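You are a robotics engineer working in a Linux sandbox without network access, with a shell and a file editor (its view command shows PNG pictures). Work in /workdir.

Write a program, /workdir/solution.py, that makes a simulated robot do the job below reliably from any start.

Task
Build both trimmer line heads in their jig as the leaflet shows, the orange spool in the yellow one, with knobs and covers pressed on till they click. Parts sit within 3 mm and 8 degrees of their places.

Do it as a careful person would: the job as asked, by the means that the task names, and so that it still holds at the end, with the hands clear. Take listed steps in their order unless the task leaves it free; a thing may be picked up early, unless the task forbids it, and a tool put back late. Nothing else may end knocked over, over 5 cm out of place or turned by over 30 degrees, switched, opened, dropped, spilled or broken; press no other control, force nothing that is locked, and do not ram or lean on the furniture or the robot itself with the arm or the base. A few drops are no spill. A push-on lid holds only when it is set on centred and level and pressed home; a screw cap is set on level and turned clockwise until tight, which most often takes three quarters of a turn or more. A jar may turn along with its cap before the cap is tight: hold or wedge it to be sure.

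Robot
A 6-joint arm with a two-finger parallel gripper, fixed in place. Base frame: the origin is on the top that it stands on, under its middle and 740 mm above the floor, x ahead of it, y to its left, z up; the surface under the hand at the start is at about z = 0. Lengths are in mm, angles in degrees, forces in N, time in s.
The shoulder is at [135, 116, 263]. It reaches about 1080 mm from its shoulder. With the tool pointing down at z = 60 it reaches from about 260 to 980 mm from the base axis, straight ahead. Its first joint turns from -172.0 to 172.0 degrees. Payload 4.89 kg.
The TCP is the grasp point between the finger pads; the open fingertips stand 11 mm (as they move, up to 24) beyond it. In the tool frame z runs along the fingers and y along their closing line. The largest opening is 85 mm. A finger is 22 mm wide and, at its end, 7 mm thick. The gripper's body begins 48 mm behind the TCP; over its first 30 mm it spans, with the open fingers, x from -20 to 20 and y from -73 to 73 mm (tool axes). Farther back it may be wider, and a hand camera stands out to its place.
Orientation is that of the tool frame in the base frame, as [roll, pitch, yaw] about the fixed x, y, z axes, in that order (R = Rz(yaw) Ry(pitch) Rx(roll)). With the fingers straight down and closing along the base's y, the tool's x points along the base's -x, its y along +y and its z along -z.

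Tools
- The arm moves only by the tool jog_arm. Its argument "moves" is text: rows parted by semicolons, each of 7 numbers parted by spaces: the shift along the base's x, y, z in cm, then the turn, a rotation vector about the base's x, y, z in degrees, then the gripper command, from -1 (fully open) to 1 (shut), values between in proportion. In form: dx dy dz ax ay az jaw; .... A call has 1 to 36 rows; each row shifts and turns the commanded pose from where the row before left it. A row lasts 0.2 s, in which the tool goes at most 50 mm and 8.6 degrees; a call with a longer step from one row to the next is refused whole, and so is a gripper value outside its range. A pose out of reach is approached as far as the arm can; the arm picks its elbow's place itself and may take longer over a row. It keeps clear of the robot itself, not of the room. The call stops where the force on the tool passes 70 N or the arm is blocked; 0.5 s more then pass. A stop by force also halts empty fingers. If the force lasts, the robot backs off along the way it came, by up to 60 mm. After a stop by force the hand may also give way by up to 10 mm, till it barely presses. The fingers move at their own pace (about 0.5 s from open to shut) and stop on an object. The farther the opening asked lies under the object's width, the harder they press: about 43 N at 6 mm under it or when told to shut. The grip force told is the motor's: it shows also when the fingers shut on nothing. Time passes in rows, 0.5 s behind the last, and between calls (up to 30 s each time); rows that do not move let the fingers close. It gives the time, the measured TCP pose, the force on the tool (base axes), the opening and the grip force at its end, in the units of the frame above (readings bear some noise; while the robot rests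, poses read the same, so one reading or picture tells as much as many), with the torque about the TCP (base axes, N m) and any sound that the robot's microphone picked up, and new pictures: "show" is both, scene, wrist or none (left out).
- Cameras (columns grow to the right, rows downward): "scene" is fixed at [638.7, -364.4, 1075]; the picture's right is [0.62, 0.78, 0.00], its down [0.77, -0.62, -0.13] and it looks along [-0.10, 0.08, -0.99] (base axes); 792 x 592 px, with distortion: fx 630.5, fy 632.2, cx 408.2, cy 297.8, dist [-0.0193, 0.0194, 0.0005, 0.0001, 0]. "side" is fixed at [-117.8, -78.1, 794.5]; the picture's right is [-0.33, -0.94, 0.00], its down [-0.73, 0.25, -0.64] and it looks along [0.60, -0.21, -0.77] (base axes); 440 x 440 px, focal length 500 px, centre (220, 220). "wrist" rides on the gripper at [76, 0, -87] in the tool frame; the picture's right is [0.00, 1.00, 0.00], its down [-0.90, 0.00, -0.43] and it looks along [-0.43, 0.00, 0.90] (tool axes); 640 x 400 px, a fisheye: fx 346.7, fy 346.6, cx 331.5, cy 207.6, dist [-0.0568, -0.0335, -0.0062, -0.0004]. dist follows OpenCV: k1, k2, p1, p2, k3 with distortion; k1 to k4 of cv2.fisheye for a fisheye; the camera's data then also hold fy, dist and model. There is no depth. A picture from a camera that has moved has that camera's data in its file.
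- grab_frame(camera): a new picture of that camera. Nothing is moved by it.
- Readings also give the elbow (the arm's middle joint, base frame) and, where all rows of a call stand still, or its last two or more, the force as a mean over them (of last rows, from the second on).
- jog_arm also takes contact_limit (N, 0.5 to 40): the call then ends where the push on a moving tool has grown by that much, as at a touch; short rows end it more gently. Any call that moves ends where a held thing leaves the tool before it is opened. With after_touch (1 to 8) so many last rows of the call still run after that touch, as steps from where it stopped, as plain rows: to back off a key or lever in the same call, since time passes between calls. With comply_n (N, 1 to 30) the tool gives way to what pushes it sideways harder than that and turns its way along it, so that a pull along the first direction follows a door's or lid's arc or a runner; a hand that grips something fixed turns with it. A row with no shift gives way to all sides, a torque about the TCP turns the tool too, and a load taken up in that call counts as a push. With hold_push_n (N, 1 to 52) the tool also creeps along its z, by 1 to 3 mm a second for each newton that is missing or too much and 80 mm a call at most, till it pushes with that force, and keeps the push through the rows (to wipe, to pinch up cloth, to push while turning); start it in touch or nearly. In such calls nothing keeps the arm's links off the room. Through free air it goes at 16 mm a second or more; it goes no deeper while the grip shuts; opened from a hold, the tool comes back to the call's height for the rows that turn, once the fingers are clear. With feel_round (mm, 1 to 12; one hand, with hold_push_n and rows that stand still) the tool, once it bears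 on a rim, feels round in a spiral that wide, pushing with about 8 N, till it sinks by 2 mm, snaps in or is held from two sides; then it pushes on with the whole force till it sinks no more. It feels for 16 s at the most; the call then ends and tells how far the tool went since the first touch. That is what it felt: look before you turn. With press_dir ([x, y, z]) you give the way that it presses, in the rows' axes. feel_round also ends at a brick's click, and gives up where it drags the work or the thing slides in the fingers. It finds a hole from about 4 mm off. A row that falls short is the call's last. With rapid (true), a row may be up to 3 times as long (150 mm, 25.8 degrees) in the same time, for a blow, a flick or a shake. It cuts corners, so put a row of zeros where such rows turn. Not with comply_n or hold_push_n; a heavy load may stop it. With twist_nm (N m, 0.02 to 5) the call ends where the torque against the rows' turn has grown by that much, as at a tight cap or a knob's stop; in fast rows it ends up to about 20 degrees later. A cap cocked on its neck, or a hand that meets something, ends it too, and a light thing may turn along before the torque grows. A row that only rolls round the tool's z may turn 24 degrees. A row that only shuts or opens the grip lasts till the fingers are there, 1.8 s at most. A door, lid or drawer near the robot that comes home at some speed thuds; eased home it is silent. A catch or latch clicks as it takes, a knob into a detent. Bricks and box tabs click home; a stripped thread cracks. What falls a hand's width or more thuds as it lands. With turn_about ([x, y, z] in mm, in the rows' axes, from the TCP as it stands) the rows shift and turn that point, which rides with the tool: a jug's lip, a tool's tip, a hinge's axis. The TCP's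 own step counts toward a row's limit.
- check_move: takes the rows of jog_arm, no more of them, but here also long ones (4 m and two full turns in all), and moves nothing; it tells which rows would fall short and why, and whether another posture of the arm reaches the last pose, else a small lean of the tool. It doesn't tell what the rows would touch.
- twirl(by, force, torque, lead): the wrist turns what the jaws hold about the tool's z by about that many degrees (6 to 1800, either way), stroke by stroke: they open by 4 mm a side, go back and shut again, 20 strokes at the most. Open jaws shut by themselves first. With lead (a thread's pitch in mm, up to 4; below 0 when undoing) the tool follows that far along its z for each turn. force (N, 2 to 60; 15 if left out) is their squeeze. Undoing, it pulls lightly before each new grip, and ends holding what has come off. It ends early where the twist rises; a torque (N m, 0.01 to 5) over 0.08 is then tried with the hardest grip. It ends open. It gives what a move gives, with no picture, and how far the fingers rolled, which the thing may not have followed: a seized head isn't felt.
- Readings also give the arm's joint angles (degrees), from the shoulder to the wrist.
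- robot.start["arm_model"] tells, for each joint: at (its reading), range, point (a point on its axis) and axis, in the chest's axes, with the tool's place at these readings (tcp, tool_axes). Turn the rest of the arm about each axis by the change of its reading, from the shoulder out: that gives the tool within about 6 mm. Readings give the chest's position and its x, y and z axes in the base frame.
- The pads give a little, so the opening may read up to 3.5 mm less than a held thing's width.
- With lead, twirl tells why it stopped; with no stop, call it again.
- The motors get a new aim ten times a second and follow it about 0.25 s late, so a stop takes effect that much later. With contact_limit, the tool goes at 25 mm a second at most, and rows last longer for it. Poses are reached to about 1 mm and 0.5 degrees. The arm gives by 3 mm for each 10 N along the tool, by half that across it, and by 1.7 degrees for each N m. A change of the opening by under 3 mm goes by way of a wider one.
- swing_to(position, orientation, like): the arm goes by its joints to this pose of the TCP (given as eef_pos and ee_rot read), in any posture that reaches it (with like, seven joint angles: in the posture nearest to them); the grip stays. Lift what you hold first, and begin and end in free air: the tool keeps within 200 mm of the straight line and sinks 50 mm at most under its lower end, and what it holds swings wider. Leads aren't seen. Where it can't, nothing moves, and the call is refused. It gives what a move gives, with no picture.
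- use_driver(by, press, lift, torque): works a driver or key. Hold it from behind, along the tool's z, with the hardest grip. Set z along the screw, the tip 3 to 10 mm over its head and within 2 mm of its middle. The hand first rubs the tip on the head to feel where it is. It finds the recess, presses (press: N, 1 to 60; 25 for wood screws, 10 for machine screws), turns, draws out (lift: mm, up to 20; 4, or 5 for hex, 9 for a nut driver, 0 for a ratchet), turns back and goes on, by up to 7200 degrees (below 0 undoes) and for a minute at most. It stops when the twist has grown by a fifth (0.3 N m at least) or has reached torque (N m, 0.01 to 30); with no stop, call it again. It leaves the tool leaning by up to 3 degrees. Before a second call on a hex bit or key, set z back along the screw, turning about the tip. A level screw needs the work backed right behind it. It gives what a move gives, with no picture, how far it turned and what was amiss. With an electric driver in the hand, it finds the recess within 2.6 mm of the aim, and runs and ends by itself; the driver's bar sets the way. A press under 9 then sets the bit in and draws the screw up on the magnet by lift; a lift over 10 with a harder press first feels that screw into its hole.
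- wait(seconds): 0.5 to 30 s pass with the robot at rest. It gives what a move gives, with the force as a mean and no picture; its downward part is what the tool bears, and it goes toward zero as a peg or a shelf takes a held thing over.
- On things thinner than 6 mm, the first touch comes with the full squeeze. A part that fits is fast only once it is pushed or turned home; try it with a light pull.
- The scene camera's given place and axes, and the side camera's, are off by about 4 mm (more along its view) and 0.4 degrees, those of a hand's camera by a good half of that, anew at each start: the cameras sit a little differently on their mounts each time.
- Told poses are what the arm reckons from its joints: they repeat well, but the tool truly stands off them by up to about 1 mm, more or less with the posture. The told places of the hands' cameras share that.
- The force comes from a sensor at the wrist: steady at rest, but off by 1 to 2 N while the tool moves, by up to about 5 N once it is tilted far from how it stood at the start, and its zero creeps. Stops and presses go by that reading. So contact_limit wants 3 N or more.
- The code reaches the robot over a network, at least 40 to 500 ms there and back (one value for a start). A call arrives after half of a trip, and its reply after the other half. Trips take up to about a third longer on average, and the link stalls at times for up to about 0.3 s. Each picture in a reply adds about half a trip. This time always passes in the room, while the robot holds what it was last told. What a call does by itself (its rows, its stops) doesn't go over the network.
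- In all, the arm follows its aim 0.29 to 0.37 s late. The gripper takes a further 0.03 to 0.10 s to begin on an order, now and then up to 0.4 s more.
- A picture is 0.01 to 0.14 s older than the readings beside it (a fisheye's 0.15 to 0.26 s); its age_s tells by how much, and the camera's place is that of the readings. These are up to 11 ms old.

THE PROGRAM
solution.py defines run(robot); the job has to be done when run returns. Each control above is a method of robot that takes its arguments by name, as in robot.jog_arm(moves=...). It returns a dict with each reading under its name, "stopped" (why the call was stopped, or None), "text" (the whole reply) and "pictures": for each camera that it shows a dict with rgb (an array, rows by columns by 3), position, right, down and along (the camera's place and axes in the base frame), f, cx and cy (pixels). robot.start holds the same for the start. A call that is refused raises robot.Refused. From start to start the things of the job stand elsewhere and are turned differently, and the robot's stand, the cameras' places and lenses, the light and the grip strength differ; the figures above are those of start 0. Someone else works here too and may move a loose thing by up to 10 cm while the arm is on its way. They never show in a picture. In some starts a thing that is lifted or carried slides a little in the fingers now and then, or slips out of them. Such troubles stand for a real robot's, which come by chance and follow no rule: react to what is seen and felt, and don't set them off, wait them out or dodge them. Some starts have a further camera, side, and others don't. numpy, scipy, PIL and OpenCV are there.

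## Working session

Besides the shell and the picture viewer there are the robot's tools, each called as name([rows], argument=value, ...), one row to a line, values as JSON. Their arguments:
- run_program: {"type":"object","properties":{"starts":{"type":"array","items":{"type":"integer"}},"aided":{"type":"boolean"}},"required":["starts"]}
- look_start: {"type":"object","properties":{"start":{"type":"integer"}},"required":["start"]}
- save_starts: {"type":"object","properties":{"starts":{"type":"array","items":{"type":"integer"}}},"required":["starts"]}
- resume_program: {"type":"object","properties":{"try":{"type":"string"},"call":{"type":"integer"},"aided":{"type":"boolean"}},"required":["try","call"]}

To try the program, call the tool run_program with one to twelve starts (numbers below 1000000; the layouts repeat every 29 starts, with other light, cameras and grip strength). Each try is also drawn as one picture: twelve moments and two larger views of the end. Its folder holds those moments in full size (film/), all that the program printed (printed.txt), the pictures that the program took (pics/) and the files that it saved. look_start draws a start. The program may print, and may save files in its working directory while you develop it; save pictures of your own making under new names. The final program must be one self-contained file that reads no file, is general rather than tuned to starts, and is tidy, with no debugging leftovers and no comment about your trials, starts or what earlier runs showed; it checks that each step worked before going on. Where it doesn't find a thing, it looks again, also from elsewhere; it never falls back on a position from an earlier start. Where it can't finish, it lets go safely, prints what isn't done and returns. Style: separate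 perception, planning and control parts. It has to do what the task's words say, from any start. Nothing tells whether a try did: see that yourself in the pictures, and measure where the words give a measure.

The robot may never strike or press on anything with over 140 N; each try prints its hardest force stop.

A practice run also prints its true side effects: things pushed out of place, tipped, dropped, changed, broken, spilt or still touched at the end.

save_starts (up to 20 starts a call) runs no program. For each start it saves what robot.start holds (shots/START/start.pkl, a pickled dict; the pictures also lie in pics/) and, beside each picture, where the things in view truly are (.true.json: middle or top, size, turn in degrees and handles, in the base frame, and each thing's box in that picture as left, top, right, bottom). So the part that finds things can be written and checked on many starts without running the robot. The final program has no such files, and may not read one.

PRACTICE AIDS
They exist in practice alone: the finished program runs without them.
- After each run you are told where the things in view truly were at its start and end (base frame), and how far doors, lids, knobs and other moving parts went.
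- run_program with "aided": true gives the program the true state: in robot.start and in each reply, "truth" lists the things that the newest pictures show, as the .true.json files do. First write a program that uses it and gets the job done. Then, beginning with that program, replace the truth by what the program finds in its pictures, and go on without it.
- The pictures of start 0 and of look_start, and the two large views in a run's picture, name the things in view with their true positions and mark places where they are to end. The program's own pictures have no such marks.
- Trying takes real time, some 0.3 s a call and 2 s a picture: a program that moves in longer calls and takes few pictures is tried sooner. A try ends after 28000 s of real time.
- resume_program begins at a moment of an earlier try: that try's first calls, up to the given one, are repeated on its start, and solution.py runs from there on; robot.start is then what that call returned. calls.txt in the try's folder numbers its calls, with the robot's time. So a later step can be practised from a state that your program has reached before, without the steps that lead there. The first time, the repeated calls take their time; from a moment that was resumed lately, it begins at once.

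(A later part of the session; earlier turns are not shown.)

```bash
cd /workdir && cat src/20_planning.py
```

```text
# ======================================================================================
# Planning
# ======================================================================================

CLEARANCE = 7.0
FULL_OPENING = 85.0
CAMERA_SEAT = np.array([76.0, 0.0, -87.0])      # in the tool frame
SHOULDER = np.array([60.0, 0.0, 263.0])         # on the first joint's axis
UPPER_ARM, FOREARM, SIDE_STEP, WRIST_LINK, HAND_LENGTH = 425.0, 392.0, 134.0, 100.0, 242.0
LINK_RADII = np.array([65, 65, 60, 56, 56, 56, 56, 56, 56, 60, 60])     # from the wrist to the elbow, then across the wrist


def straight(start, goal, step):
    """Poses along the line to the goal, at most step mm and 8 degrees apart."""
    shift, turn = goal[:3, 3] - start[:3, 3], turn_between(start, goal)
    count = int(max(1, np.ceil(length(shift) / step), np.ceil(length(turn) / 8.0)))
    turned = shifted(start, -start[:3, 3])
    return [pose(start[:3, 3] + shift * share, turn * share) @ turned for share in np.arange(1, count + 1) / count]


def arm_posture(tools):
    """For each tool pose: whether it is in reach, the hand's unwrapped yaw, and spheres round the links."""
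    tool_x, tool_z = tools[:, :3, 0], tools[:, :3, 2]
    wrist = tools[:, :3, 3] - HAND_LENGTH * tool_z - SHOULDER
    base_turn = np.degrees(np.arctan2(wrist[:, 1], wrist[:, 0]) - np.arcsin(SIDE_STEP / np.maximum(length(wrist[:, :2]), SIDE_STEP)))
    outward = np.stack([np.cos(np.radians(base_turn)), np.sin(np.radians(base_turn)), 0 * base_turn], axis=1)
    sideways = np.cross(UP, outward)
    link = unit(np.cross(sideways, tool_z))
    roll = np.degrees(np.arctan2((np.cross(link, tool_x) * tool_z).sum(axis=1), (link * tool_x).sum(axis=1)))
    forearm_end = wrist + WRIST_LINK * link - SIDE_STEP * sideways
    out, span = (forearm_end * outward).sum(axis=1), length(forearm_end)
    rise = np.arctan2(forearm_end[:, 2], out) + np.arccos(
        np.clip((UPPER_ARM ** 2 + span ** 2 - FOREARM ** 2) / (2 * UPPER_ARM * span), -1, 1))
    elbow = UPPER_ARM * (np.cos(rise)[:, None] * outward + np.sin(rise)[:, None] * UP)
    in_reach = (out > 125) & (span < UPPER_ARM + FOREARM - 14) & (abs(roll) < 168)
    in_reach &= (base_turn > -130) & (base_turn < 165)      # the arm cannot pass the post
    links = [forearm_end + share * (elbow - forearm_end) for share in np.linspace(0, 1, 9)]
    links += [forearm_end + share * SIDE_STEP * sideways for share in (0.5, 1)]
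    return in_reach, base_turn + 180 - roll, np.stack(links, axis=1) + SHOULDER


def hand_spheres(opening):
    """Centres and radii of spheres that cover the hand, in the tool frame; the first ten are the fingers'."""
    gap, tip = opening / 2, fingertip(opening)
    finger = np.array([(-6, gap + 4, tip - 5, 6), (6, gap + 4, tip - 5, 6), (0, gap + 7, tip - 18, 12),
                       (0, gap + 13, tip - 38, 17), (0, 44 + gap / 5, -62, 22)])
    body = [(0, 0, -75, 38), (0, 0, -112, 46), (0, 0, -155, 46), (0, 0, -198, 48), (0, 0, -242, 62),
            (88, 0, -105, 32), (52, 0, -118, 26), (-52, 0, -100, 27)]
    spheres = np.vstack([finger, finger * [1, -1, 1, 1], body])
    return spheres[:, :3], spheres[:, 3]


def finger_points(opening):
    """Points that fill the fingers and the front of the gripper's body, in the tool frame."""
    gap, tip = opening / 2, fingertip(opening)
    boxes = [((-11, gap, tip - 37), (11, gap + 7, tip), (7, 3, 11)), ((-8, gap + 10, tip - 37), (8, gap + 12.5, tip - 6), (5, 2, 8)),
             ((-18, gap, tip - 50), (18, gap + 39, tip - 37), (8, 9, 2)), ((-20, 0, -78), (20, 73, -48), (5, 9, 2))]
    points = np.array([point for low, high, counts in boxes for point in itertools.product(*map(np.linspace, low, high, counts))])
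    return np.vstack([points, points * [1, -1, 1]])


def box_distance(points, low, high):
    return length(np.maximum(np.maximum(low - points, points - high), 0))


class Room:
    """What the arm has to keep clear of."""

    def __init__(self, jig, leaflet):
        self.jig, self.leaflet = jig, leaflet
        self.loose = []         # the parts that have been seen on the table
        self.placed = []        # the parts in the jig

    def fixed_distance(self, points):
        """How far the points are from the leaflet, the wall behind it, and the robot's stand."""
        x, y, z = np.moveaxis(apply(inverse(self.leaflet), points), -1, 0)
        face = (z * LEAFLET_DEPTH - (y + 8) * LEAFLET_HEIGHT) / np.hypot(LEAFLET_DEPTH, LEAFLET_HEIGHT)
        outside = np.stack([np.maximum(np.maximum(face, -8 - y), z - LEAFLET_HEIGHT - 5), abs(x) - LEAFLET_HALF - 12], axis=-1)
        leaflet = np.where(outside.max(axis=-1) > 0, length(np.maximum(outside, 0)), outside.max(axis=-1))
        wall = (points - apply(self.leaflet, (0, LEAFLET_DEPTH, 0))) @ self.jig[:3, 1]
        plinth = box_distance(points, PLINTH[0] * [1, 1, 0], PLINTH[1])
        column = np.maximum(length(points[..., :2] - SHOULDER[:2]) - 70, points[..., 2] - SHOULDER[2] - 80)
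        return np.min([leaflet, wall, plinth, column, length(points[..., :2] - CAMERA_POST) - 25], axis=0)

    def clearance(self, tools, opening, without=None, fingers=True):
        """For each tool pose, the least gap between the arm and the room; far below zero if out of reach.

        Unless fingers is set, the fingers may reach in among the parts.
        """
        tools = np.asarray(tools)
        in_reach, _, links = arm_posture(tools)
        centres, radii = hand_spheres(opening)
        points = centres @ tools[:, :3, :3].transpose(0, 2, 1) + tools[:, None, :3, 3]
        gaps = box_distance(apply(inverse(self.jig), points), [*-PLATE_HALF, 0], [*PLATE_HALF, RING_TOP])
        for part in self.loose + self.placed:
            if part is not without:
                beside, above = length((points - part.middle)[..., :2]) - part.radius, points[..., 2] - part.top
                gaps = np.minimum(gaps, np.hypot(np.maximum(beside, 0), np.maximum(above, 0)))
        gaps[:, 10:] = np.minimum(gaps[:, 10:], points[:, 10:, 2])
        gaps[:, :0 if fingers else 10] = np.inf
        gaps = (np.minimum(gaps, self.fixed_distance(points)) - radii).min(axis=1)
        return np.where(in_reach, np.minimum(gaps, (self.fixed_distance(links) - LINK_RADII).min(axis=1)), -100.0)

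    def solids(self, place, loose=True):
        """The shapes and poses of the things near a place, with or without the loose ones."""
        parts = [part for part in self.placed + self.loose * loose if length((part.middle - place)[:2]) < part.radius + 75]
        return [(JIG, self.jig)] + [(part.kind.shape, part.pose) for part in parts]

    def relief(self, place):
        """A function that gives the height of what lies under points near the place, with a small margin."""
        step, count = 0.7, 130
        across = np.arange(-count, count + 1) * step
        grid = np.stack(np.meshgrid(place[0] + across, place[1] + across, 0.0, indexing="ij"), axis=-1)[:, :, 0]
        heights = np.zeros(grid.shape[:2])
        for shape, frame in self.solids(place):
            ground = apply(inverse(frame), grid)
            for z in np.arange(0.5, apply(frame, shape.edges[:, :3])[:, 2].max() + 25, 1.2):
                heights = np.maximum(heights, (z + 1.2) * shape.solid(ground + z * frame[2, :3]))
        heights = cv2.dilate(heights, cv2.getStructuringElement(cv2.MORPH_ELLIPSE, (5, 5)))

        def height_under(points):
            cells = np.clip(np.rint((points - place) / step).astype(int) + count, 0, 2 * count)
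            return heights[cells[..., 0], cells[..., 1]]
        return height_under

    def is_free(self, places, radius):
        """Whether discs of that radius on the table touch nothing that is known."""
        gaps = np.minimum(self.fixed_distance(places * [1, 1, 0]),
                          box_distance(apply(inverse(self.jig), places)[..., :2], -PLATE_HALF, PLATE_HALF))
        for part in self.loose:
            gaps = np.minimum(gaps, length((places - part.middle)[..., :2]) - part.radius)
        return gaps > radius

    def travel_height(self):
        """A height at which anything passes over the parts, loose or placed."""
        return max([40.0] + [part.top for part in self.placed + self.loose]) + 9.0


def lowest_point(tool, opening, load=None):
    """The height of the lowest point of the fingertips, and of the held part if there is one."""
    tips = apply(tool, [(x, y, fingertip(opening)) for x in (-11, 11) for y in (-opening / 2, opening / 2)])
    return np.vstack([tips, apply(tool, load.hull)] if load else [tips])[:, 2].min()


def unwrapped_yaw(tool):
    """The hand's yaw, counted on in full turns as far as the last joint has turned."""
    rough = arm_posture(tool[None])[1][0]
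    return rough + wrap(yaw_of(tool) - rough)


def traverse(start, goal, bend):
    """Poses from start to goal, straight (bend 0) or round the base (bend 1), within the wrist's range."""
    ends = np.array([start[:3, 3], goal[:3, 3]]) - SHOULDER
    radii, bearings = length(ends[:, :2]), np.degrees(np.arctan2(ends[:, 1], ends[:, 0]))
    yaws = [unwrapped_yaw(start), unwrapped_yaw(goal)]
    first, last = (pose(turn=(0, 0, -yaw)) @ shifted(end, -end[:3, 3]) for yaw, end in zip(yaws, (start, goal)))
    tip = turn_between(first, last)
    way = length(ends[1] - ends[0]) * (1 + 0.7 * bend)
    count = int(np.ceil(max(1, way / 36, np.hypot(yaws[1] - yaws[0], length(tip)) / 7.5)))
    poses = []
    for share in np.arange(1, count + 1) / count:
        line = ends[0] + share * (ends[1] - ends[0])
        curve = np.interp(share, (0, 1), radii) * heading(np.interp(share, (0, 1), bearings)) + line[2] * UP
        place = SHOULDER + line + bend * (curve - line)
        poses.append(pose(place, (0, 0, np.interp(share, (0, 1), yaws))) @ pose(turn=tip * share) @ first)
    return poses


def plan_route(room, start, goal, openings, load=None):
    """A path to the goal that is clear at each of the openings: up, across and down."""
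    def raised(tool, height):
        """The tool lifted straight up or, where the arm has no room for that, drawn back along itself."""
        rise = max(0.0, height - lowest_point(tool, min(openings), load))
        lifted, drawn = (shifted(tool, rise * way / way[2]) for way in (UP, tool[:3, 2]))
        return drawn if gap([lifted]) < 4 < gap([drawn]) else lifted

    def gap(poses):
        gaps = [room.clearance(poses, opening).min() for opening in set(openings)]
        if load:
            gaps.append(room.fixed_distance(np.array([apply(tool, load.hull[::4]) for tool in poses])).min())
        return min(gaps)

    least = min(CLEARANCE, gap([raised(tool, room.travel_height()) for tool in (start, goal)]) - 1)
    for extra in (0, 30, 70, 130, 200, 270):
        height = room.travel_height() + extra
        first, last = raised(start, height), raised(goal, height)
        vias = [raised(hand_pose(apply(room.jig, (x, 60, 0)), yaw), height)
                for x in (0, -170, 170) for yaw in (yaw_of(goal), yaw_of(start), yaw_of(room.jig) + 90)]
        ways = itertools.chain((traverse(first, last, bend) for bend in (0, 1)),
                               (traverse(first, via, 1) + traverse(via, last, 1) for via in vias))
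        for way in ways:
            if gap(way) > least:
                rising = straight(start, first, 30) if first[2, 3] > start[2, 3] + 0.5 else []
                sinking = straight(last, goal, 30) if last[2, 3] > goal[2, 3] + 0.5 else []
                return rising + way + sinking
    raise Trouble("there is no clear way for the arm")


def travel_cost(start, tools):
    """Roughly the seconds that it takes to get to each tool pose."""
    turn = abs(arm_posture(tools)[1] - arm_posture(start[None])[1])
    return np.maximum(length(tools[:, :3, 3] - start[:3, 3]) / 180, turn / 38)


# ---- Grasps ----------------------------------------------------------------------------

LEANS = np.array([-33, -22, -11, 0, 13, 26, 39, 50, 57])   # further over, the camera or the wrist meets the table
PAD_OFFSETS = (0, -3, 3, -6, 6, -8, 8, -9.5, 9.5, -11.5, 11.5, -13, 13)


@dataclass(eq=False)
class Grasp:
    """A way to take a part. Only a direct one serves to put it into the jig; after any other it is set down."""
    tool: np.ndarray
    opening: float
    least: float            # the range of the opening when the fingers have closed
    most: float
    direct: bool = False
    release_lean: float = 0.0
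    rights_it: bool = True  # let go at that lean, the part will stand

    def hover(self, part):
        """The pose over the grasp at which the fingers are clear of the part."""
        return shifted(self.tool, (part.top + 8.0 - lowest_point(self.tool, self.least)) * UP)

    def is_like(self, tool):
        return length(self.tool[:3, 3] - tool[:3, 3]) < 15 and length(turn_between(self.tool, tool)) < 10


def direct_grasps(room, part, start):
    """The clear grasps of a standing part from straight above, best first."""
    kind, width = part.kind, part.kind.grip_width
    turns = np.array([90, 270] if kind.name == "eyelet" else range(0, 360, 15))
    place = part.pose[:3, 3] + (kind.grip_height + fingertip(width)) * UP
    tools = np.array([hand_pose(place, yaw_of(part.pose) + turn) for turn in turns])
    gaps = np.min([room.clearance([shifted(tool, rise * UP) for tool in tools], width + 13, without=part) for rise in (0, 25, 50)], axis=0)
    if part in room.loose: note('   direct gaps', gaps.round())  #dev
    askew = abs(wrap(turns - 90, 180)) * kind.keyed         # a lug is to face the camera
    costs = askew / 6 + travel_cost(start, tools) + np.maximum(25 - gaps, 0) / 2
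    return [Grasp(tools[index], width + 13, width - 3, width + 3, direct=True) for index in np.argsort(costs) if gaps[index] > CLEARANCE]


def pinches(part, handle, turn):
    """Grasps of one handle of the part with the tool turned like that, each with its cost; unchecked for room."""
    kind, (radius, low, high) = part.kind, handle
    held = inverse(turn) @ shifted(part.pose, -apply(part.pose, (low + high) / 2 * UP))
    core, skin = spots(segment(low * UP, high * UP, 12)), spots(circles(2.0, (radius, low), (radius, high)))
    squareness = max(abs(held[1, 2]), length(held[1, :2]))
    if kind.name == "eyelet":
        core, skin, squareness = np.vstack([core + [x, 0, 0] for x in (-4, 4)]), kind.whole.edges[:, :3], abs(held[1, :3]).max()
    core, width = apply(held, core), np.ptp(apply(held, skin)[:, 1])
    askew = np.degrees(np.arccos(min(squareness, 1.0)))
    leans = LEANS if askew < 10 else np.degrees(np.arcsin(turn[2:3, 0]))
    ups = np.stack([np.sin(np.radians(leans)), 0 * leans, -np.cos(np.radians(leans))], axis=1)
    upness = ups @ held[:3, 2]
    tilts = np.degrees(np.arccos(np.clip(abs(upness) if kind.reversible else upness, -1, 1)))
    costs = 2.5 * np.maximum(tilts - 7, 0) + 0.15 * tilts + 0.1 * abs(leans)
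    lean, up, tilt = (values[costs.argmin()] for values in (leans, ups, tilts))
    foot = (apply(held, kind.whole.edges[:, :3]) @ up).min()
    for side, depth, gap in itertools.product(PAD_OFFSETS, (-2, 0, 1.5, 3, 4.5, 6, 8, 11), (6.5, 4, 2.5)):
        overlap = np.mean((abs(core[:, :1] - side + [-3.5, 0, 3.5]) < 10) & (core[:, 2:] < depth - 1))
        fall = max(0.0, foot - (side * up[0] + depth * up[2] - 11 * abs(up[0]) - 1.5))
        if overlap > 0.21 and width + 2 * gap < FULL_OPENING:
            tool = shifted(turn, apply(part.pose, (low + high) / 2 * UP)) @ pose((side, 0, depth - fingertip(width)))
            grasp = Grasp(tool, width + 2 * gap, width - 4 if askew < 10 else 8, width + 3, False, lean, askew < 10 and tilt < 20)
            yield costs.min() + 1.5 * askew + 60 * max(0.8 - overlap, 0) + side ** 2 / 6 + 50 / gap + 4 * fall, grasp


def other_grasps(room, part, start):
    """The clear grasps of a part that lies in any way, best first: those after which it can be stood upright."""
    axes = part.pose[:3, :3].T[0 if part.kind.name == "eyelet" else 2:]
    level = axes[abs(axes[:, 2]).argmin()]
    turns = [hand_pose((0, 0, 0), np.degrees(np.arctan2(level[1], level[0])) + yaw, lean) for yaw in np.arange(0, 360, 7.5) for lean in LEANS]
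    rough = np.array([shifted(turn, part.middle - 10 * turn[:3, 2]) for turn in turns])
    costs = travel_cost(start, rough) + 0.25 * abs(np.resize(LEANS, len(turns)))
    usable = room.clearance(rough, part.kind.grip_width, fingers=False) > -12
    options = [(cost + costs[index], grasp) for index in np.flatnonzero(usable) for handle in part.kind.handles
               for cost, grasp in pinches(part, handle, turns[index])]
    height_under = room.relief(part.middle)
    fingers = functools.cache(finger_points)
    for cost, grasp in sorted(options, key=lambda option: option[0]):
        points = apply(grasp.tool, np.vstack([fingers(round(opening)) for opening in (grasp.opening, grasp.most + 2)]))
        if (points[:, 2] - height_under(points)).min() > 1.3:
            if room.clearance([grasp.tool, grasp.hover(part)], grasp.opening, fingers=False).min() > 4:
                note('   cost', cost)  #dev
                yield grasp


def plan_grasps(room, part, start):
    """The clear grasps of a part, best first."""
    if not part.astray:
        yield from direct_grasps(room, part, start)[:6]
    yield from other_grasps(room, part, start)


def plan_set_down(room, load, lean, start, opening, green):
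    """Tool poses with that lean that put the held part on a free place, from where it can be taken directly."""
    kind = load.kind
    places = apply(room.jig, np.array(list(itertools.product(np.arange(-360, 361, 24), np.arange(-168, 241, 24), [0]))))
    places = places[room.is_free(places, kind.radius + 28) & green(places, kind.radius + 14)]
    places = places[np.argsort(length(places - start[:3, 3]) + 0.6 * length(places - room.jig[:3, 3]))]
    for place, turn in itertools.product(places[:80], (0, 45, -45, 90, -90, 135, -135, 180)):
        tool = hand_pose((0, 0, 0), yaw_of(start) + turn, lean)
        tool = shifted(tool, (place - apply(tool, load.middle)) * [1, 1, 0] - lowest_point(tool, opening, load) * UP)
        if room.clearance([tool, shifted(tool, 50 * UP)], opening + 10).min() > 5:
            standing = Part(kind, load.colour, upright(*place[:2], yaw=yaw_of(tool @ load.pose)))
            if len(direct_grasps(room, standing, tool)) > (0 if kind.name == "eyelet" else 12):
                yield tool


# ---- Viewpoints ------------------------------------------------------------------------

def in_field(tools, points):
    """For each tool pose and point: whether the hand camera sees it well, past the fingers."""
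    rays = points - (tools[:, :3, :3] @ CAMERA_SEAT + tools[:, :3, 3])[:, None]
    x, y, z = np.moveaxis(rays @ tools[:, :3, :3], -1, 0)
    angle = np.degrees(np.arctan2(-x, z))
    return (angle > 0) & (angle < 31) & (abs(y) < 0.8 * z) & (length(rays) < 380) & (length(rays[..., :2]) < -rays[..., 2])


def plan_view(room, point, near, opening, slant=(0, 0, 0)):
    """A clear tool pose, not far from near, from which the camera looks down on the point with about that slant."""
    slants = np.array([slant] + [size * heading(side) for size in (0.1, 0.25, 0.42, 0.6) for side in range(0, 360, 30)])
    eyes = point + np.vstack([distance * unit(UP + slants) for distance in (195, 240)])
    hidden = sum(ray_hits_box(point + 42 * heading(side), eyes, *PLINTH) for side in range(0, 360, 90))
    eye_costs = 12 * length(np.tile(slants, (2, 1)) - slant) + length(eyes - point) / 20 + 3 * hidden
    tools, costs = [], []
    for turn, lean in itertools.product(range(-150, 181, 30), (0, 12, 24, 36, -12)):
        turned = hand_pose((0, 0, 0), yaw_of(near) + turn, lean)
        x, y, z = ((point - eyes) @ turned[:3, :3]).T
        angle = np.degrees(np.arctan2(-x, z))
        for index in np.flatnonzero((angle > 6) & (angle < 26) & (abs(y) < 0.5 * z)):
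            tools.append(shifted(turned, eyes[index] - apply(turned, CAMERA_SEAT)))
            costs.append(eye_costs[index] + abs(angle[index] - 14) / 8 + abs(lean) / 24)
    tools = np.array(tools)
    costs = costs + travel_cost(near, tools) + 1000 * (room.clearance(tools, opening) < CLEARANCE)
    if costs.min() > 1000:
        raise Trouble("there is no clear viewpoint")
    return tools[costs.argmin()]


def plan_overlook(room, start):
    """A tool pose from which the camera sees the whole jig."""
    tools = np.array([hand_pose(apply(room.jig, (0, 0, 185)), yaw_of(room.jig) + turn) for turn in (90, -90, 60, -60, 120, -120)])
    costs = travel_cost(start, tools) + [0, 0, 9, 9, 9, 9] + 1000 * (room.clearance(tools, FULL_OPENING) < CLEARANCE)
    return tools[costs.argmin()]


def calibration_poses(jig):
    """Views of the jig from all round: near ones as when a part is put in, and far ones that show the leaflet's corners."""
    near = [(turn, (x, 0, 48)) for turn, x in ((0, RING_X), (90, RING_X), (90, -RING_X), (180, -RING_X), (270, -RING_X), (270, RING_X))]
    far = [(0, (-100, -50, 170)), (180, (100, -50, 170))]
    return [hand_pose(apply(jig, place), yaw_of(jig) + turn) for turn, place in near + far]


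class Search:
    """Keeps track of where on the table parts may still be unseen, and picks the next viewpoint."""

    def __init__(self, room):
        self.room = room
        cells = np.array(list(itertools.product(np.arange(-560, 561, 35), np.arange(-385, 386, 35), [10.0])))
        free = room.is_free(apply(room.jig, cells), 5)
        self.cells = apply(room.jig, cells[free])
        self.unseen = 1 / (1 + (cells[free, 0] / 380) ** 6 + (cells[free, 1] / 240) ** 6)
        grid = itertools.product(range(-480, 481, 80), range(-240, 321, 80), range(0, 360, 45), (-10, 15))
        tools = np.array([hand_pose(apply(room.jig, (x, y, 185)), yaw_of(room.jig) + yaw, lean) for x, y, yaw, lean in grid])
        self.tools = tools[room.clearance(tools, FULL_OPENING) > 3 * CLEARANCE]
        self.fields = in_field(self.tools, self.cells)

    def suspect(self, place):
        """Something may have moved to somewhere round this place."""
        self.unseen = np.maximum(self.unseen, 4 / (1 + (length(self.cells[:, :2] - place[:2]) / 100) ** 5))

    def next_viewpoint(self, start):
        index = (self.fields @ self.unseen / (8 + travel_cost(start, self.tools))).argmax()
        tool = self.tools[index]
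        self.unseen[self.fields[index]] *= 0.5
        self.tools, self.fields = np.delete(self.tools, index, axis=0), np.delete(self.fields, index, axis=0)
        return tool

    def note(self, view):
        seen = in_field(view.tool[None], self.cells)[0] & view.shows(self.cells)
        self.unseen[seen & ~behind_leaflet(view, self.room.leaflet, self.cells)] *= 0.06
```

```bash
cd /workdir && cat src/30_control.py src/35_scout.py
```

```text
# ======================================================================================
# Control
# ======================================================================================

class Arm:
    """Sends paths to the robot, and keeps its newest readings."""

    ROWS_PER_CALL = 36

    def __init__(self, robot):
        self.robot = robot
        self.reading = robot.start
        self.jaw = 1 - 2 * min(self.opening, FULL_OPENING) / FULL_OPENING
        self.mount = inverse(self.tool) @ told_camera(self.reading["pictures"]["wrist"])
        self.sounds = []
        self.load = None        # the held part, posed in the tool frame
        self.load_width = 0.0

    @property
    def tool(self):
        result = pose(self.reading["eef_pos"])
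        result[:3, :3] = Rotation.from_euler("xyz", self.reading["ee_rot"], degrees=True).as_matrix()
        return result

    @property
    def opening(self):
        return self.reading["opening"]

    @property
    def has_lost_load(self):
        return self.load is not None and self.opening < self.load_width - 3.0

    def _rows(self, start, poses):
        steps = ([*(goal[:3, 3] - last[:3, 3]) / 10, *turn_between(last, goal), self.jaw]
                 for last, goal in zip([start, *poses], poses))
        return "; ".join(" ".join(f"{value:.4f}" for value in step) for step in steps)

    def follow(self, poses, **options):
        """Runs one row to each pose. Returns why the arm stopped early, or None."""
        poses = [self.tool, *poses]
        for first in range(1, len(poses), self.ROWS_PER_CALL):
            rows = self._rows(poses[first - 1], poses[first:first + self.ROWS_PER_CALL])
            try:
                self.reading = self.robot.jog_arm(moves=rows, **options)
            except self.robot.Refused as refusal:
                raise Trouble(f"the robot refused a move: {refusal}") from refusal
            self.sounds += re.findall("[a-z]+", str(self.reading.get("heard") or ""))
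            trace(self, poses[-1], options)  #dev
            if self.has_lost_load:
                raise Trouble(f"the {self.load} has slipped out")
            if self.reading["stopped"]:
                return self.reading["stopped"]
        return None

    def can_follow(self, poses):
        poses = [self.tool, *poses]
        poses = poses[::int(np.ceil(len(poses) / (self.ROWS_PER_CALL - 1)))] + poses[-1:]
        text = self.robot.check_move(moves=self._rows(poses[0], poses[1:]))["text"]
        if "fall short" in text: note('   CHECK', len(poses), text[:300])  #dev
        return "fall short" not in text

    def travel(self, poses):
        """Follows a path through free air."""
        stopped = self.follow(poses)
        if not stopped and length(self.tool[:3, 3] - poses[-1][:3, 3]) > 2.0:
            stopped = self.follow(straight(self.tool, poses[-1], 20))
        if stopped:
            raise Trouble(f"the arm stopped on its way: {stopped}")

    def go(self, room, goal, opening=None):
        """Travels round what is in the room; the opening changes only once the fingers are above it all."""
        if opening is None:
            opening = self.opening
        elif abs(opening - self.opening) > 2:
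            too_low = room.travel_height() - lowest_point(self.tool, min(opening, self.opening))
            if too_low > 1:
                self.rise(too_low)
            self.jaw = 1 - 2 * opening / FULL_OPENING
        self.travel(plan_route(room, self.tool, goal, (self.opening, opening), self.load))

    def can_go(self, room, goal, opening, further):
        """Whether there is a way to the goal, and on from there to a further pose."""
        try:
            return self.can_follow(plan_route(room, self.tool, goal, (opening,), self.load) + [further])
        except Trouble:
            return False

    def rise(self, by):
        self.travel(straight(self.tool, shifted(self.tool, by * UP), 12))

    def sink(self, by, limit):
        """Goes straight down until the push has grown by the limit. Returns why it stopped early, or None."""
        return self.follow(straight(self.tool, shifted(self.tool, -by * UP), 3), contact_limit=limit)

    def settle(self, goal, tolerance, point=(0, 0, 0)):
        """Brings a point of the tool frame exactly over its nearby goal.

        Very small steps do not move the arm, so each try goes by way of a short swerve.
        """
        for attempt in range(9):
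            miss = length((apply(self.tool, point) - apply(goal, point))[:2])
            turn = turn_between(self.tool, goal)
            slack = 1 + attempt / 10
            note('settle', attempt, (apply(self.tool, point) - apply(goal, point)), turn)  #dev
            if miss < tolerance * slack and length(turn) < 0.45 * slack and abs(self.tool[2, 3] - goal[2, 3]) < 0.9:
                return
            self.travel(straight(self.tool, shifted(goal, (1.8, 1.8, 2.5)), 12) + [goal, goal])

    def push(self, force, **options):
        """Bears down along the tool with that force for a second."""
        self.follow([self.tool] * 5, hold_push_n=force, **options)

    def jiggle(self, force):
        """Bears down with that force while the hand goes round a tiny circle and rocks about the upright."""
        start = self.tool
        turned = shifted(start, -start[:3, 3])
        circle = [pose(start[:3, 3] + 1.5 * heading(angle), np.sin(np.radians(2 * angle + 45)) * UP) @ turned
                  for angle in range(0, 405, 45)]
        self.follow([start, start, *circle, start, start], hold_push_n=force)

    def set_opening(self, opening):
        self.jaw = float(np.clip(1 - 2 * opening / FULL_OPENING, -1, 1))
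        self.follow([self.tool])

    def let_go(self):
        self.load = None
        self.set_opening(self.load_width + 8)

    def look(self):
        """A picture of the hand camera, taken at rest."""
        self.follow([self.tool], show="wrist")
        return View(self.reading["pictures"]["wrist"], self.tool, self.opening, self.mount)

    def overview(self, camera="scene"):
        return View(self.robot.grab_frame(camera=camera)["pictures"][camera])


# ======================================================================================
# The job
# ======================================================================================

def lookalikes(kind):
    return [other for other in KINDS.values() if abs(other.radius - kind.radius) < 4]


class Scout:
    """Takes the hand camera about, and keeps track of where the parts are."""

    def __init__(self, arm):
        self.arm = arm
        self.room = self.find_furniture()
        views = self.get_bearings()
        self.search = Search(self.room)
        self.overlook = None        # a view of the jig as it was before the present step
        self.dropped = set()        # kinds of which a part may lie in any way
        self.hunt = []              # the looks that are still to be taken for a part that got lost
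        self.strays = []            # places where something unknown lies
        self.examined = []
        for view in views:
            if view.tool[2, 3] > 100:
                self.take_stock(view)

    def look_from(self, tool, opening=FULL_OPENING):
        self.arm.go(self.room, tool, opening)
        return self.arm.look()

    def look_at(self, point, slant, near=None, opening=FULL_OPENING):
        return self.look_from(plan_view(self.room, point, self.arm.tool if near is None else near, opening, slant), opening)

    def look_at_jig(self):
        self.overlook = self.look_from(plan_overlook(self.room, self.arm.tool))

    def find_furniture(self):
        """Finds the jig and the leaflet, looking from other places if need be."""
        arm = self.arm
        views = [View(picture, arm.tool if name == "wrist" else None, arm.opening)
                 for name, picture in arm.reading["pictures"].items()]
        for bearing in (-35, 0, -70, 35, None):
            jig = find_jig(views[-3:])
            leaflet = None if jig is None else find_leaflet(views, jig)
            if leaflet is not None:
                return Room(jig, leaflet)
            if bearing is not None:
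                arm.rise(max(1.0, 420 - arm.tool[2, 3]))
                arm.travel(traverse(arm.tool, hand_pose(SHOULDER + 430 * heading(bearing) + 160 * UP, bearing + 180), 1))
                views += [arm.look(), arm.overview()]
        raise Impasse("the jig and its leaflet were not found")

    def get_bearings(self):
        """Measures the jig, the leaflet and the hand camera's mount from views all round the jig, and returns these."""
        arm, room = self.arm, self.room
        tools = [hand_pose(apply(room.jig, (0, 0, 170) - 30 * heading(yaw)), yaw_of(room.jig) + yaw) for yaw in range(0, 360, 45)]
        tools = np.array(tools)[room.clearance(tools, FULL_OPENING) > CLEARANCE]
        for tool in tools[np.argsort(travel_cost(arm.tool, tools))]:
            views = [self.look_from(tool)]
            jig = find_jig(views)
            if jig is not None:
                break
        else:
            raise Impasse("the hand camera did not find the jig")
        room.jig = jig
        tools = sorted((tool for tool in calibration_poses(jig) if room.clearance([tool], FULL_OPENING)[0] > CLEARANCE), key=unwrapped_yaw)
        if unwrapped_yaw(arm.tool) > np.mean([unwrapped_yaw(tool) for tool in tools]):
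            tools.reverse()
        views += [self.look_from(tool) for tool in tools]
        room.jig, arm.mount = calibrate(views, jig, arm.mount)
        room.leaflet = find_leaflet(views, room.jig, room.leaflet)
        note('jig', room.jig[:3, 3], yaw_of(room.jig), 'mount', arm.mount[:3, 3], 'leaflet', (inverse(room.jig) @ room.leaflet)[:3, 3], yaw_of(room.leaflet))  #dev
        _pickle.dump((room.jig, room.leaflet, arm.mount), open('room.pkl', 'wb'))  #dev
        return views

    # ---- Parts that stand on the table

    def take_stock(self, view):
        """Lists the standing parts that the view shows, unless they were seen better before."""
        room = self.room
        for part in find_parts(view, room.jig, room.leaflet, view.eye, 1.2 * view.eye[2]):
            if part.kind not in self.dropped and all(part.grain < 1.2 * old.grain for old in self.rivals(part)):
                self.enter(part)
        self.search.note(view)

    def rivals(self, part):
        return [old for old in self.room.loose if length((old.middle - part.middle)[:2]) < 0.8 * max(old.radius, part.radius) + 4]

    def enter(self, part):
        """Lists a loose part in the stead of those that were seen at its place."""
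        rivals = self.rivals(part)
        part.setbacks = max([0] + [old.setbacks for old in rivals])
        self.room.loose = [old for old in self.room.loose if old not in rivals] + [part]
        note('  stock', part, part.middle, part.astray, part.score, part.grain, truth_near(self.arm, part.pose))  #dev

    def forget(self, part, view):
        """The part is not where it was thought to be."""
        self.room.loose.remove(part)
        self.search.suspect(part.middle)
        self.examined.clear()
        self.take_stock(view)

    def confirm(self, part, grasp):
        """Looks at a standing part from above, or aslant if it glares. Returns the part as seen, and the view."""
        for slant in (0.0, 0.42):
            view = self.look_at(part.pose[:3, 3], slant * heading(yaw_of(grasp.tool) + 90), grasp.tool, grasp.opening)
            found = identify(view, lookalikes(part.kind), part.middle, 12)
            note('above', found, found and (found.pose[:3, 3], yaw_of(found.pose), found.score), truth_near(self.arm, part.pose))  #dev
            if found and (found.kind, found.colour) == (part.kind, part.colour):
                self.take_stock(view)
                self.enter(found)
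                return found, view
            if table_test(view)(part.pose[None, :3, 3], part.kind.radius)[0]:
                break
        self.forget(part, view)
        raise Trouble(f"the {part} is not where it was seen")

    # ---- Parts that are unknown or lost

    def miss(self, kind, *places):
        """A part of this kind has fallen or toppled near these places."""
        self.dropped.update(lookalikes(kind))
        for place in places:
            self.search.suspect(place)
        self.hunt, self.strays, self.examined = ["jig"] + 8 * ["table"], [], []

    def note_strays(self, view, kind, before=None):
        """Lists the unknown things in view that have about the size of this kind."""
        room = self.room
        strays = find_strays(view, room.jig, room.leaflet, room.loose + room.placed * (before is None), before)
        for place, radius in sorted(strays, key=lambda stray: abs(stray[1] - kind.radius - 6)):
            on_jig = (abs(apply(inverse(room.jig), place)[:2]) < PLATE_HALF + 15).all()
            place = place + (view.eye - place) * (kind.height / 2 + (12 + 0.25 * kind.radius if on_jig else 3)) / view.eye[2]
            known = any(length((part.middle - place)[:2]) < 0.6 * part.radius for part in room.loose)
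            tired = sum(length(old - place) < 15 for old in self.examined) > 1
            note('  stray', place, radius, known, tired)  #dev
            if 0.4 * kind.radius < radius < 1.6 * kind.radius + 12 and room.fixed_distance(place) > 0 and not known and not tired:
                self.strays.append(place)

    def examine(self, place, kind, colour):
        """Looks at a place from three sides, and lists what is there: the wanted part, or any that stands."""
        yaw = yaw_of(self.arm.tool)
        views = [self.look_at(place, 0.42 * heading(yaw + side)) for side in (90, 0, -90)]
        self.examined.append(place)
        blockers = self.room.solids(place, loose=False)
        keep('examine', views, place, kind.name, self.room)  #dev
        lying = find_lying(views, kind, place, blockers, self.room.solids(place))
        standing = [identify(view, KINDS.values(), view.eye + (place - view.eye) * (view.eye[2] - 12) / (view.eye - place)[2], 14) for view in views]
        standing = max(filter(None, standing), key=lambda part: merit(views, part, blockers), default=None)
        note('standing', standing, standing and merit(views, standing, blockers) / kind.radius)  #dev
        if standing and lying and merit(views, lying, blockers) > merit(views, standing, blockers):
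            if standing.kind is not kind or lying.tilt > 5 or abs(lying.middle[2] - standing.middle[2]) > 3:
                standing = None
        if lying:
            lying.colour = colour
        part = standing or lying
        note('FOUND', part, part and (part.astray, part.middle.round(1), round(part.tilt)), truth_near(self.arm, pose(place), 30))  #dev
        if part:
            self.enter(part)
            if (part.kind, part.colour) == (kind, colour):
                self.hunt, self.strays = [], []

    def locate(self, kind, colour, goal):
        """A loose part of that kind and colour; the jig and the table are searched until one is known."""
        room = self.room
        for _ in range(45):
            parts = [part for part in room.loose if (part.kind, part.colour) == (kind, colour) and part.setbacks < 4]
            if parts and not self.hunt:
                return min(parts, key=lambda part: apart(part.pose, goal) - 600 * part.score + 500 * part.setbacks - 2000 * part.astray)
            if self.strays:
                self.examine(self.strays.pop(0), kind, colour)
            elif self.hunt and self.hunt.pop(0) == "jig":
                self.note_strays(self.look_from(self.overlook.tool), kind, self.overlook)
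            else:
                view = self.look_from(self.search.next_viewpoint(self.arm.tool))
                self.take_stock(view)
                self.note_strays(view, kind)
        raise Impasse(f"no {kind.name} was found that the hand can take")
```

```bash
cd /workdir && cat src/40_job.py dev/hooks.py dev/drops.py
```

```text
@dataclass(eq=False)
class Step:
    """One part of the leaflet's sequence, and where it goes in its housing's frame."""
    kind: Kind
    colour: str
    head: str           # the colour of the head that it belongs to
    x: float
    seat: float         # height of its foot when home
    mouth: float        # height at which its foot first can meet something
    play: float         # how closely it has to be centred
    clicks: bool = False

    def __str__(self):
        return f"{self.colour} {self.kind.name}".strip() + f" of the {self.head} head"


def leaflet_steps():
    heads, spools = ("yellow", "red"), ("orange", "green")
    return ([Step(KINDS["housing"], head, head, 0, 0.0, RING_TOP - PLATE_TOP, 0.25) for head in heads]
            + [Step(KINDS["eyelet"], "", head, x, SILL, RIM, 0.3) for head in heads for x in (SLOT_X, -SLOT_X)]
            + [Step(KINDS["spring"], "", head, 0, CUP_FLOOR, POST, 0.45) for head in heads]
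            + [Step(KINDS["spool"], colour, head, 0, 7.7, POST, 0.4) for head, colour in zip(heads, spools)]
            + [Step(KINDS["knob"], "", head, 0, 33.4, 47.7, 0.35, clicks=True) for head in heads]
            + [Step(KINDS["cover"], head, head, 0, 29.5, 57.7, 0.4, clicks=True) for head in heads])


class Builder:
    """Carries out the steps, checking each by sight and touch."""

    def __init__(self, arm):
        self.arm = arm
        self.scout = Scout(arm)
        self.room = self.scout.room
        self.heads = {colour: self.room.jig @ upright(x, 0, PLATE_TOP) for colour, x in (("yellow", RING_X), ("red", -RING_X))}
        self.grasp = None           # how the held part was taken
        self.first_sight = None     # its pose in the hand, as the camera saw it then
        self.failed = []            # the tool poses of grasps that did not work

    # ---- Taking a part

    def choose_grasp(self, part):
        arm = self.arm
        fresh = (grasp for grasp in plan_grasps(self.room, part, arm.tool) if not any(grasp.is_like(tool) for tool in self.failed))
        unreachable = []
        for grasp in fresh:
            if not any(grasp.is_like(tool) for tool in unreachable):
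                if arm.can_go(self.room, grasp.hover(part), grasp.opening, grasp.tool):
                    note('grasp', part, 'direct' if grasp.direct else (grasp.tool[:3, 3], round(yaw_of(grasp.tool)), round(np.degrees(np.arcsin(grasp.tool[2, 0]))), grasp.release_lean, grasp.rights_it, round(grasp.opening, 1), round(grasp.most - 3, 1)))  #dev
                    return grasp
                note('   unreachable', grasp.direct, grasp.tool[:3, 3], round(yaw_of(grasp.tool)))  #dev
                unreachable.append(grasp.tool)
        part.setbacks += 1
        self.failed.clear()
        if part.astray:
            self.room.loose.remove(part)
            self.scout.miss(part.kind, part.middle)
        raise Trouble(f"the {part} is out of the hand's reach")

    def approach(self, part):
        """Brings the fingers over the part; one that stands is measured on the way. Returns it and its grasp."""
        grasp = self.choose_grasp(part)
        if part.astray:
            self.arm.go(self.room, grasp.hover(part), grasp.opening)
            return part, grasp
        part, above = self.scout.confirm(part, grasp)
        grasp = self.choose_grasp(part)
        near = self.scout.look_from(grasp.hover(part), grasp.opening)
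        note('near', scan(near, part.kind.shape, [part.pose], 2.0)[1], truth_near(self.arm, part.pose))  #dev
        if scan(near, part.kind.shape, [part.pose], 2.0)[1] < 0.4:
            self.scout.forget(part, near)
            raise Trouble(f"the {part} has moved")
        measured = fit([above, near], part.kind.shape, part.pose, ON_TABLE_TWO_VIEWS, widths=(4, 3, 2, 1.5, 1.5))
        grasp.tool, part.pose = measured @ inverse(part.pose) @ grasp.tool, measured
        note('two', part.pose[:3, 3], yaw_of(part.pose))  #dev
        return part, grasp

    def take(self, part):
        """Grips the part and lifts it."""
        arm = self.arm
        part, grasp = self.approach(part)
        arm.settle(grasp.hover(part), 0.6)
        blocked = arm.sink(arm.tool[2, 3] - grasp.tool[2, 3], 5)
        if not blocked:
            arm.set_opening(0)
        self.room.loose.remove(part)
        if blocked or not grasp.least < arm.opening < grasp.most:
            arm.set_opening(grasp.opening)
            arm.rise(40)
            self.failed.append(grasp.tool)
            self.scout.miss(part.kind, part.middle)
            raise Trouble(f"the fingers did not get hold of the {part}")
        self.grasp, arm.load_width = grasp, arm.opening
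        arm.load = Part(part.kind, part.colour, inverse(arm.tool) @ part.pose)
        if grasp.direct:
            self.measure_load()
        arm.rise(12)

    def measure_load(self):
        """Finds how a part that was taken from straight above sits between the fingers."""
        load = self.arm.load
        load.pose[1, 3] = 0.0
        view = self.arm.look()
        self.first_sight, _ = held_pose(view, load)
        note('held', load.pose[:3, 3], '->', self.first_sight[:3, 3], yaw_of(self.first_sight))  #dev
        if load.kind.name in ("eyelet", "spring"):      # little of them shows between the fingers
            load.pose[0, 3] += np.clip(self.first_sight[0, 3] - load.pose[0, 3], -0.6, 0.6) / 2
        else:
            load.pose = self.first_sight
        if load.kind.name == "eyelet":                  # the pads square it up
            load.pose = load.pose @ pose(turn=(0, 0, wrap(yaw_of(load.pose), 90)))
        self.report_load(view)  #dev

    def report_load(self, view):  #dev
        load = self.arm.load; frame = view.tool @ load.pose  #dev
        note('load', load, yaw_of(load.pose), 'expected at', apply(frame, (0, 0, load.kind.height / 2)), truth_near(self.arm, frame, 8, load.kind.name))  #dev
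  #dev
    def has_slid(self, view):
        """Whether the held part no longer sits in the hand as it did when it was gripped."""
        self.report_load(view)  #dev
        found, score = held_pose(view, self.arm.load)
        slide, turn = length(found[:3, 3] - self.first_sight[:3, 3]), length(turn_between(self.first_sight, found))
        note('flat', found[:3, 3] - self.first_sight[:3, 3], turn, score)  #dev
        return slide > 1.0 or turn > 1.0 or score < 0.3

    def set_down(self):
        """Puts the held part on a free place of the table, upright if the grasp allows it."""
        arm, room, load = self.arm, self.room, self.arm.load
        tools = plan_set_down(room, load, self.grasp.release_lean, arm.tool, arm.opening, table_test(arm.overview()))
        tool = next((tool for tool in tools if arm.can_go(room, shifted(tool, 15 * UP), arm.opening, tool)), None)
        if tool is None:
            raise Trouble(f"there is no free place for the {load}")
        arm.go(room, shifted(tool, 15 * UP))
        arm.sink(min(27, lowest_point(arm.tool, arm.opening) - 1.2), 4)
        place, yaw = apply(arm.tool, load.middle), yaw_of(arm.tool @ load.pose)
        arm.let_go()
        arm.rise(load.kind.height)
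        note('SETDOWN', place, truth_near(arm, pose(place), 40, load.kind.name))  #dev
        if self.grasp.rights_it:
            room.loose.append(Part(load.kind, load.colour, upright(*place[:2], yaw=yaw), 1.0, 0.5))
        else:
            self.scout.miss(load.kind, place)

    # ---- Putting a part in

    def seat_pose(self, step):
        return self.heads[step.head] @ upright(step.x, 0, step.seat)

    def tool_over(self, step, height, near):
        """The tool pose, turned about like near, that holds the part upright over its seat at that height."""
        seat, load = shifted(self.seat_pose(step), (height - step.seat) * UP), self.arm.load
        turn = yaw_of(near @ load.pose) - yaw_of(seat)
        turn -= wrap(turn, 180) if step.kind.keyed else 0
        return seat @ pose(turn=(0, 0, turn)) @ inverse(load.pose)

    def check_seat(self, step, view):
        """Measures where the ring or the housing is that the held part goes into."""
        blockers = [(step.kind.shape, view.tool @ self.arm.load.pose)]
        blockers += [(part.kind.shape, part.pose) for part in self.room.placed if part.kind.name != "housing"]
        head = self.heads[step.head]
        shape, frame = (RING, shifted(head, -PLATE_TOP * UP)) if step.kind.name == "housing" else (HOUSING, head)
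        found = fit([view], shape, frame, (0.4, 0.4, 0.01, 0.01, 0.01, 0.5), blockers=blockers)
        note('target', found[:3, 3] - frame[:3, 3], yaw_of(inverse(frame) @ found), likeness(view, shape, found, blockers=blockers, tinted=False)[0])  #dev
        if likeness(view, shape, found, blockers=blockers, tinted=False)[0] > 0.3:
            self.heads[step.head] = found @ inverse(frame) @ head

    def is_home(self, step, pushed):
        """Whether the held part has got home: by the click, by the depth, and by sight where that may deceive."""
        arm, seat, shape = self.arm, self.seat_pose(step), step.kind.shape
        frame = arm.tool @ arm.load.pose
        note('INSERT', step, 'short', frame[2, 3] - seat[2, 3], 'off', frame[:2, 3] - seat[:2, 3], arm.sounds, truth_near(arm, seat, 8, step.kind.name))  #dev
        if step.clicks:
            return "snap" in arm.sounds
        if step.kind.name == "housing":             # it may wedge askew
            frame = fit([arm.look()], shape, frame, ANY_WAY, widths=(6, 4, 3, 2, 1.5, 1.5))
            note('   seen', frame[2, 3] - seat[2, 3], tilt_of(frame))  #dev
            return frame[2, 3] - seat[2, 3] < 0.6 and tilt_of(frame) < 1.0
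        if pushed:                                  # it may have slid up in the fingers
            frame = fit([arm.look()], shape, frame, (0.03, 0.03, 4, 0.01, 0.01, 0.01), widths=(6, 4, 3, 2, 1.5))
            note('   seen', frame[2, 3] - seat[2, 3])  #dev
        return frame[2, 3] - seat[2, 3] < 1.2

    def lower(self, step, feel):
        """Lowers the held part into its seat, by feel if need be. Returns whether it got home."""
        def height():
            return (arm.tool @ arm.load.pose)[2, 3] - self.heads[step.head][2, 3]

        arm = self.arm
        arm.sounds.clear()
        arm.sink(height() - step.seat + 2, 7)
        for pushes in range(3):
            if self.is_home(step, pushes > 0):
                return True
            if step.clicks and pushes != 1:
                arm.push(11)
            elif feel and pushes == 0 and height() > step.mouth - 2.5:
                arm.push(9, feel_round=2.5)
            else:
                arm.jiggle(7)
        return self.is_home(step, True)

    def put_in(self, step, wary):
        """Carries the held part to its seat, lets go of it there and returns its pose.

        If wary, a part that has slid in the fingers is not put in.
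        """
        arm, room, kind = self.arm, self.room, step.kind
        seat = self.seat_pose(step)
        yaws = np.array([0, 180]) + (yaw_of(arm.tool) - yaw_of(arm.tool @ arm.load.pose)) * kind.keyed
        tools = np.array([self.tool_over(step, step.mouth + 10, hand_pose(seat[:3, 3], yaw_of(seat) + yaw)) for yaw in yaws])
        arm.go(room, tools[np.argmin(travel_cost(arm.tool, tools) + 100 * ~arm_posture(tools)[0])])
        for attempt in range(3):
            view = arm.look()
            if self.has_slid(view) and wary:
                raise Trouble(f"the {arm.load} does not sit in the fingers as it did")
            self.check_seat(step, view)
            arm.settle(self.tool_over(step, step.mouth + 3, arm.tool), step.play, arm.load.pose[:3, 3])
            if self.lower(step, feel=attempt > 0):
                break
            arm.travel(straight(arm.tool, self.tool_over(step, step.mouth + 8, arm.tool), 8))
        else:
            self.scout.hunt = ["jig", "table"]
            raise Trouble("it does not go into its seat")
        seat = self.seat_pose(step)
        turn = wrap(yaw_of(arm.tool @ arm.load.pose) - yaw_of(seat), 180) * kind.keyed
        arm.let_go()
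        arm.rise(kind.height - kind.grip_height + 6)
        view, blockers = arm.look(), [(other.kind.shape, other.pose) for other in room.placed]
        found = fit([view], kind.shape, seat @ pose(turn=(0, 0, turn)), blockers=blockers)
        note('PLACED', step, (inverse(seat) @ found)[:3, 3], yaw_of(inverse(seat) @ found), likeness(view, kind.shape, found, blockers=blockers, tinted=False), arm.sounds, truth_near(arm, seat, 8, kind.name))  #dev
        if not step.clicks and (apart(found, seat) > 2.5 or likeness(view, kind.shape, found, blockers=blockers, tinted=False)[0] < 0.33):
            self.scout.miss(kind, seat[:3, 3])
            raise Trouble("it is not to be seen in its seat")
        return found

    def has_fallen_home(self, step, part):
        """Whether a part that was lost lies in its seat just as if it had been put there."""
        miss = part.middle - apply(self.seat_pose(step), step.kind.height / 2 * UP)
        height, tilt = (0.8, 1.2) if step.kind.name == "housing" else (2.0, 6.0)
        return not step.clicks and length(miss[:2]) < 2.0 and miss[2] < height and part.tilt < tilt

    # ---- A whole step

    def try_step(self, step, wary):
        """One try at getting a part into its seat. Returns its pose there, or None if it first has to be set down."""
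        if self.arm.load:
            self.set_down()
        if self.scout.overlook is None:
            self.scout.look_at_jig()
            note('overlook', [round(likeness(self.scout.overlook, p.kind.shape, p.pose, blockers=[(o.kind.shape, o.pose) for o in self.room.placed if o is not p], tinted=False)[0].item(), 2) for p in self.room.placed])  #dev
        part = self.scout.locate(step.kind, step.colour, self.seat_pose(step))
        if self.has_fallen_home(step, part):
            note('HOME already')  #dev
            self.room.loose.remove(part)
            return self.seat_pose(step)
        self.take(part)
        return self.put_in(step, wary) if self.grasp.direct else None

    def recover(self, step):
        """After a try that failed: takes the hand clear of anything that it has met or lost."""
        arm = self.arm
        lost = arm.has_lost_load
        if lost:
            self.scout.miss(step.kind, *np.linspace(self.grasp.tool[:3, 3], arm.tool[:3, 3], 4))
            arm.let_go()
        if lost or arm.reading["stopped"]:
            with contextlib.suppress(Trouble):
                arm.rise(40)

    def carry_out(self, step):
        self.failed.clear()
        for attempt in range(24):
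            note('=====', step)  #dev
            try:
                frame = self.try_step(step, wary=attempt % 3 != 2)
            except Trouble as trouble:
                note('TROUBLE', trouble)  #dev
                print(f"Trying again with the {step}: {trouble}.")
                self.recover(step)
                continue
            if frame is not None:
                self.room.placed.append(Part(step.kind, step.colour, frame))
                self.heads[step.head] = frame if step.kind.name == "housing" else self.heads[step.head]
                self.scout.overlook, self.scout.strays = None, []
                return
        raise Impasse(f"the {step} took too many tries")

    def withdraw(self):
        """Puts down what is still held, and takes the hand clear."""
        arm = self.arm
        with contextlib.suppress(Trouble):
            if arm.load:
                self.set_down()
        with contextlib.suppress(Trouble):
            if arm.load:                    # there was no free place, so it stays where it is
                arm.sink(lowest_point(arm.tool, arm.opening) - 1.2, 4)
                arm.let_go()
        with contextlib.suppress(Trouble):
            self.scout.look_at_jig()


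def run(robot):
    steps, builder = leaflet_steps(), None
    try:
        builder = Builder(Arm(robot))
        while steps:
            builder.carry_out(steps[0])
            steps.pop(0)
    except (Trouble, Impasse) as trouble:
        print(f"Stopped: {trouble}.")
    if builder:
        builder.withdraw()
    print(f"Not done: {'; '.join(map(str, steps))}." if steps else "Both heads are built.")
import time as _time, pickle as _pickle
_F = open('log.txt', 'w')
np.set_printoptions(precision=2, suppress=True, linewidth=200)
_N = [0, 0]
def note(*a): print(*[('%.2f' % x if isinstance(x, float) else x) for x in a], file=_F, flush=True)
_SKIP = ('text','pictures','truth','clock','eef_pos','ee_rot','force','mean force','ft_torque','opening','grasp_force','joint angles','elbow','chest position','chest axes','stopped')
def trace(arm, goal, options):
    r = arm.reading; _N[0] += 1
    extra = {k: str(v)[:150] for k, v in r.items() if k not in _SKIP and v is not None and 'joints allow' not in k and 'stopped in' not in k}
    if r.get('pictures'):
        _N[1] += 1; extra['pic'] = _N[1]
        with open('views.pkl', 'ab') as f: _pickle.dump((_N[1], arm.tool, arm.opening, arm.mount, r.get('truth'), r['pictures']['wrist']['position']), f)
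    note('   >', r['clock'], r['eef_pos'], r['ee_rot'], 'F', r.get('mean force', r['force']), 'o', r['opening'], r['grasp_force'],
         {k: v for k, v in options.items() if k != 'show'} or '', (r['stopped'] or '')[:110], extra or '')
def truth_near(arm, frame, within=30, name=''):
    return [(t['name'], t['centre'], t['yaw'], t['tilt'], t['foot_top_z']) for t in arm.reading.get('truth') or []
            if np.hypot(*(np.array(t['centre'][:2]) - frame[:2, 3])) < within and name in t['name']]
def keep(tag, views, *rest):
    with open('kept.pkl', 'ab') as f: _pickle.dump((tag, _N[1], len(views), [(r.jig, r.leaflet, [[(p.kind.name, p.colour, p.pose, p.astray) for p in ps] for ps in (r.loose, r.placed)]) if isinstance(r, Room) else r for r in rest]), f)
from rv import *
import re
def drops(prefix='015'):
    out=[]
    for f in sorted(glob.glob(f'/workdir/runs/{prefix}*/log.txt')):
        run=f.split('/')[-2]; L=open(f).read().split('\n'); cur=None
        for l in L:
            m=re.match(r"DROP (.*?) of the .* pic (\d+) (\{.*\}) jig",l)
            if m: cur=dict(run=run,name=m.group(1),pics=[int(m.group(2))],t=eval(m.group(3))); out.append(cur)
            elif l.startswith('====='): cur=None
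            elif cur and "'pic'" in l: cur['pics'].append(int(re.search(r"'pic': (\d+)",l).group(1)))
    return out
_R={}
def views_of(d):
    if d['run'] not in _R: _R[d['run']]=records(d['run'])
    return [view(_R[d['run']],n) for n in d['pics']]
def crop(v,c,half_mm,size=200):
    p=v.project(np.array(c,float)); z=size/2/(half_mm/v.pixel_size(np.array(c,float)))
    M=np.array([[z,0,size/2-p[0]*z],[0,z,size/2-p[1]*z]])
    return cv2.warpAffine(v.rgb,M,(size,size),flags=cv2.INTER_CUBIC),M
if __name__=='__main__':
    D=[d for d in drops() if any(k in d['name'] for k in sys.argv[1].split(',')) and (d['t']['tilt']>1 or d['t']['foot_top_z'][0]>2)]
    rows=[]
    for d in D:
        ims=[crop(v,d['t']['centre'],float(sys.argv[2]),170)[0] for v in views_of(d)]
        ims+=[ims[0]*0]*(4-len(ims)); cv2.putText(ims[0],'%s:%d t%d'%(d['run'][9:],d['pics'][0],d['t']['tilt']),(2,14),0,0.5,(255,255,255),1); rows.append(np.hstack(ims))
    if len(rows)%2: rows.append(rows[0]*0)
    save('a.png',np.vstack([np.hstack(rows[i:i+2]) for i in range(0,len(rows),2)]))
```

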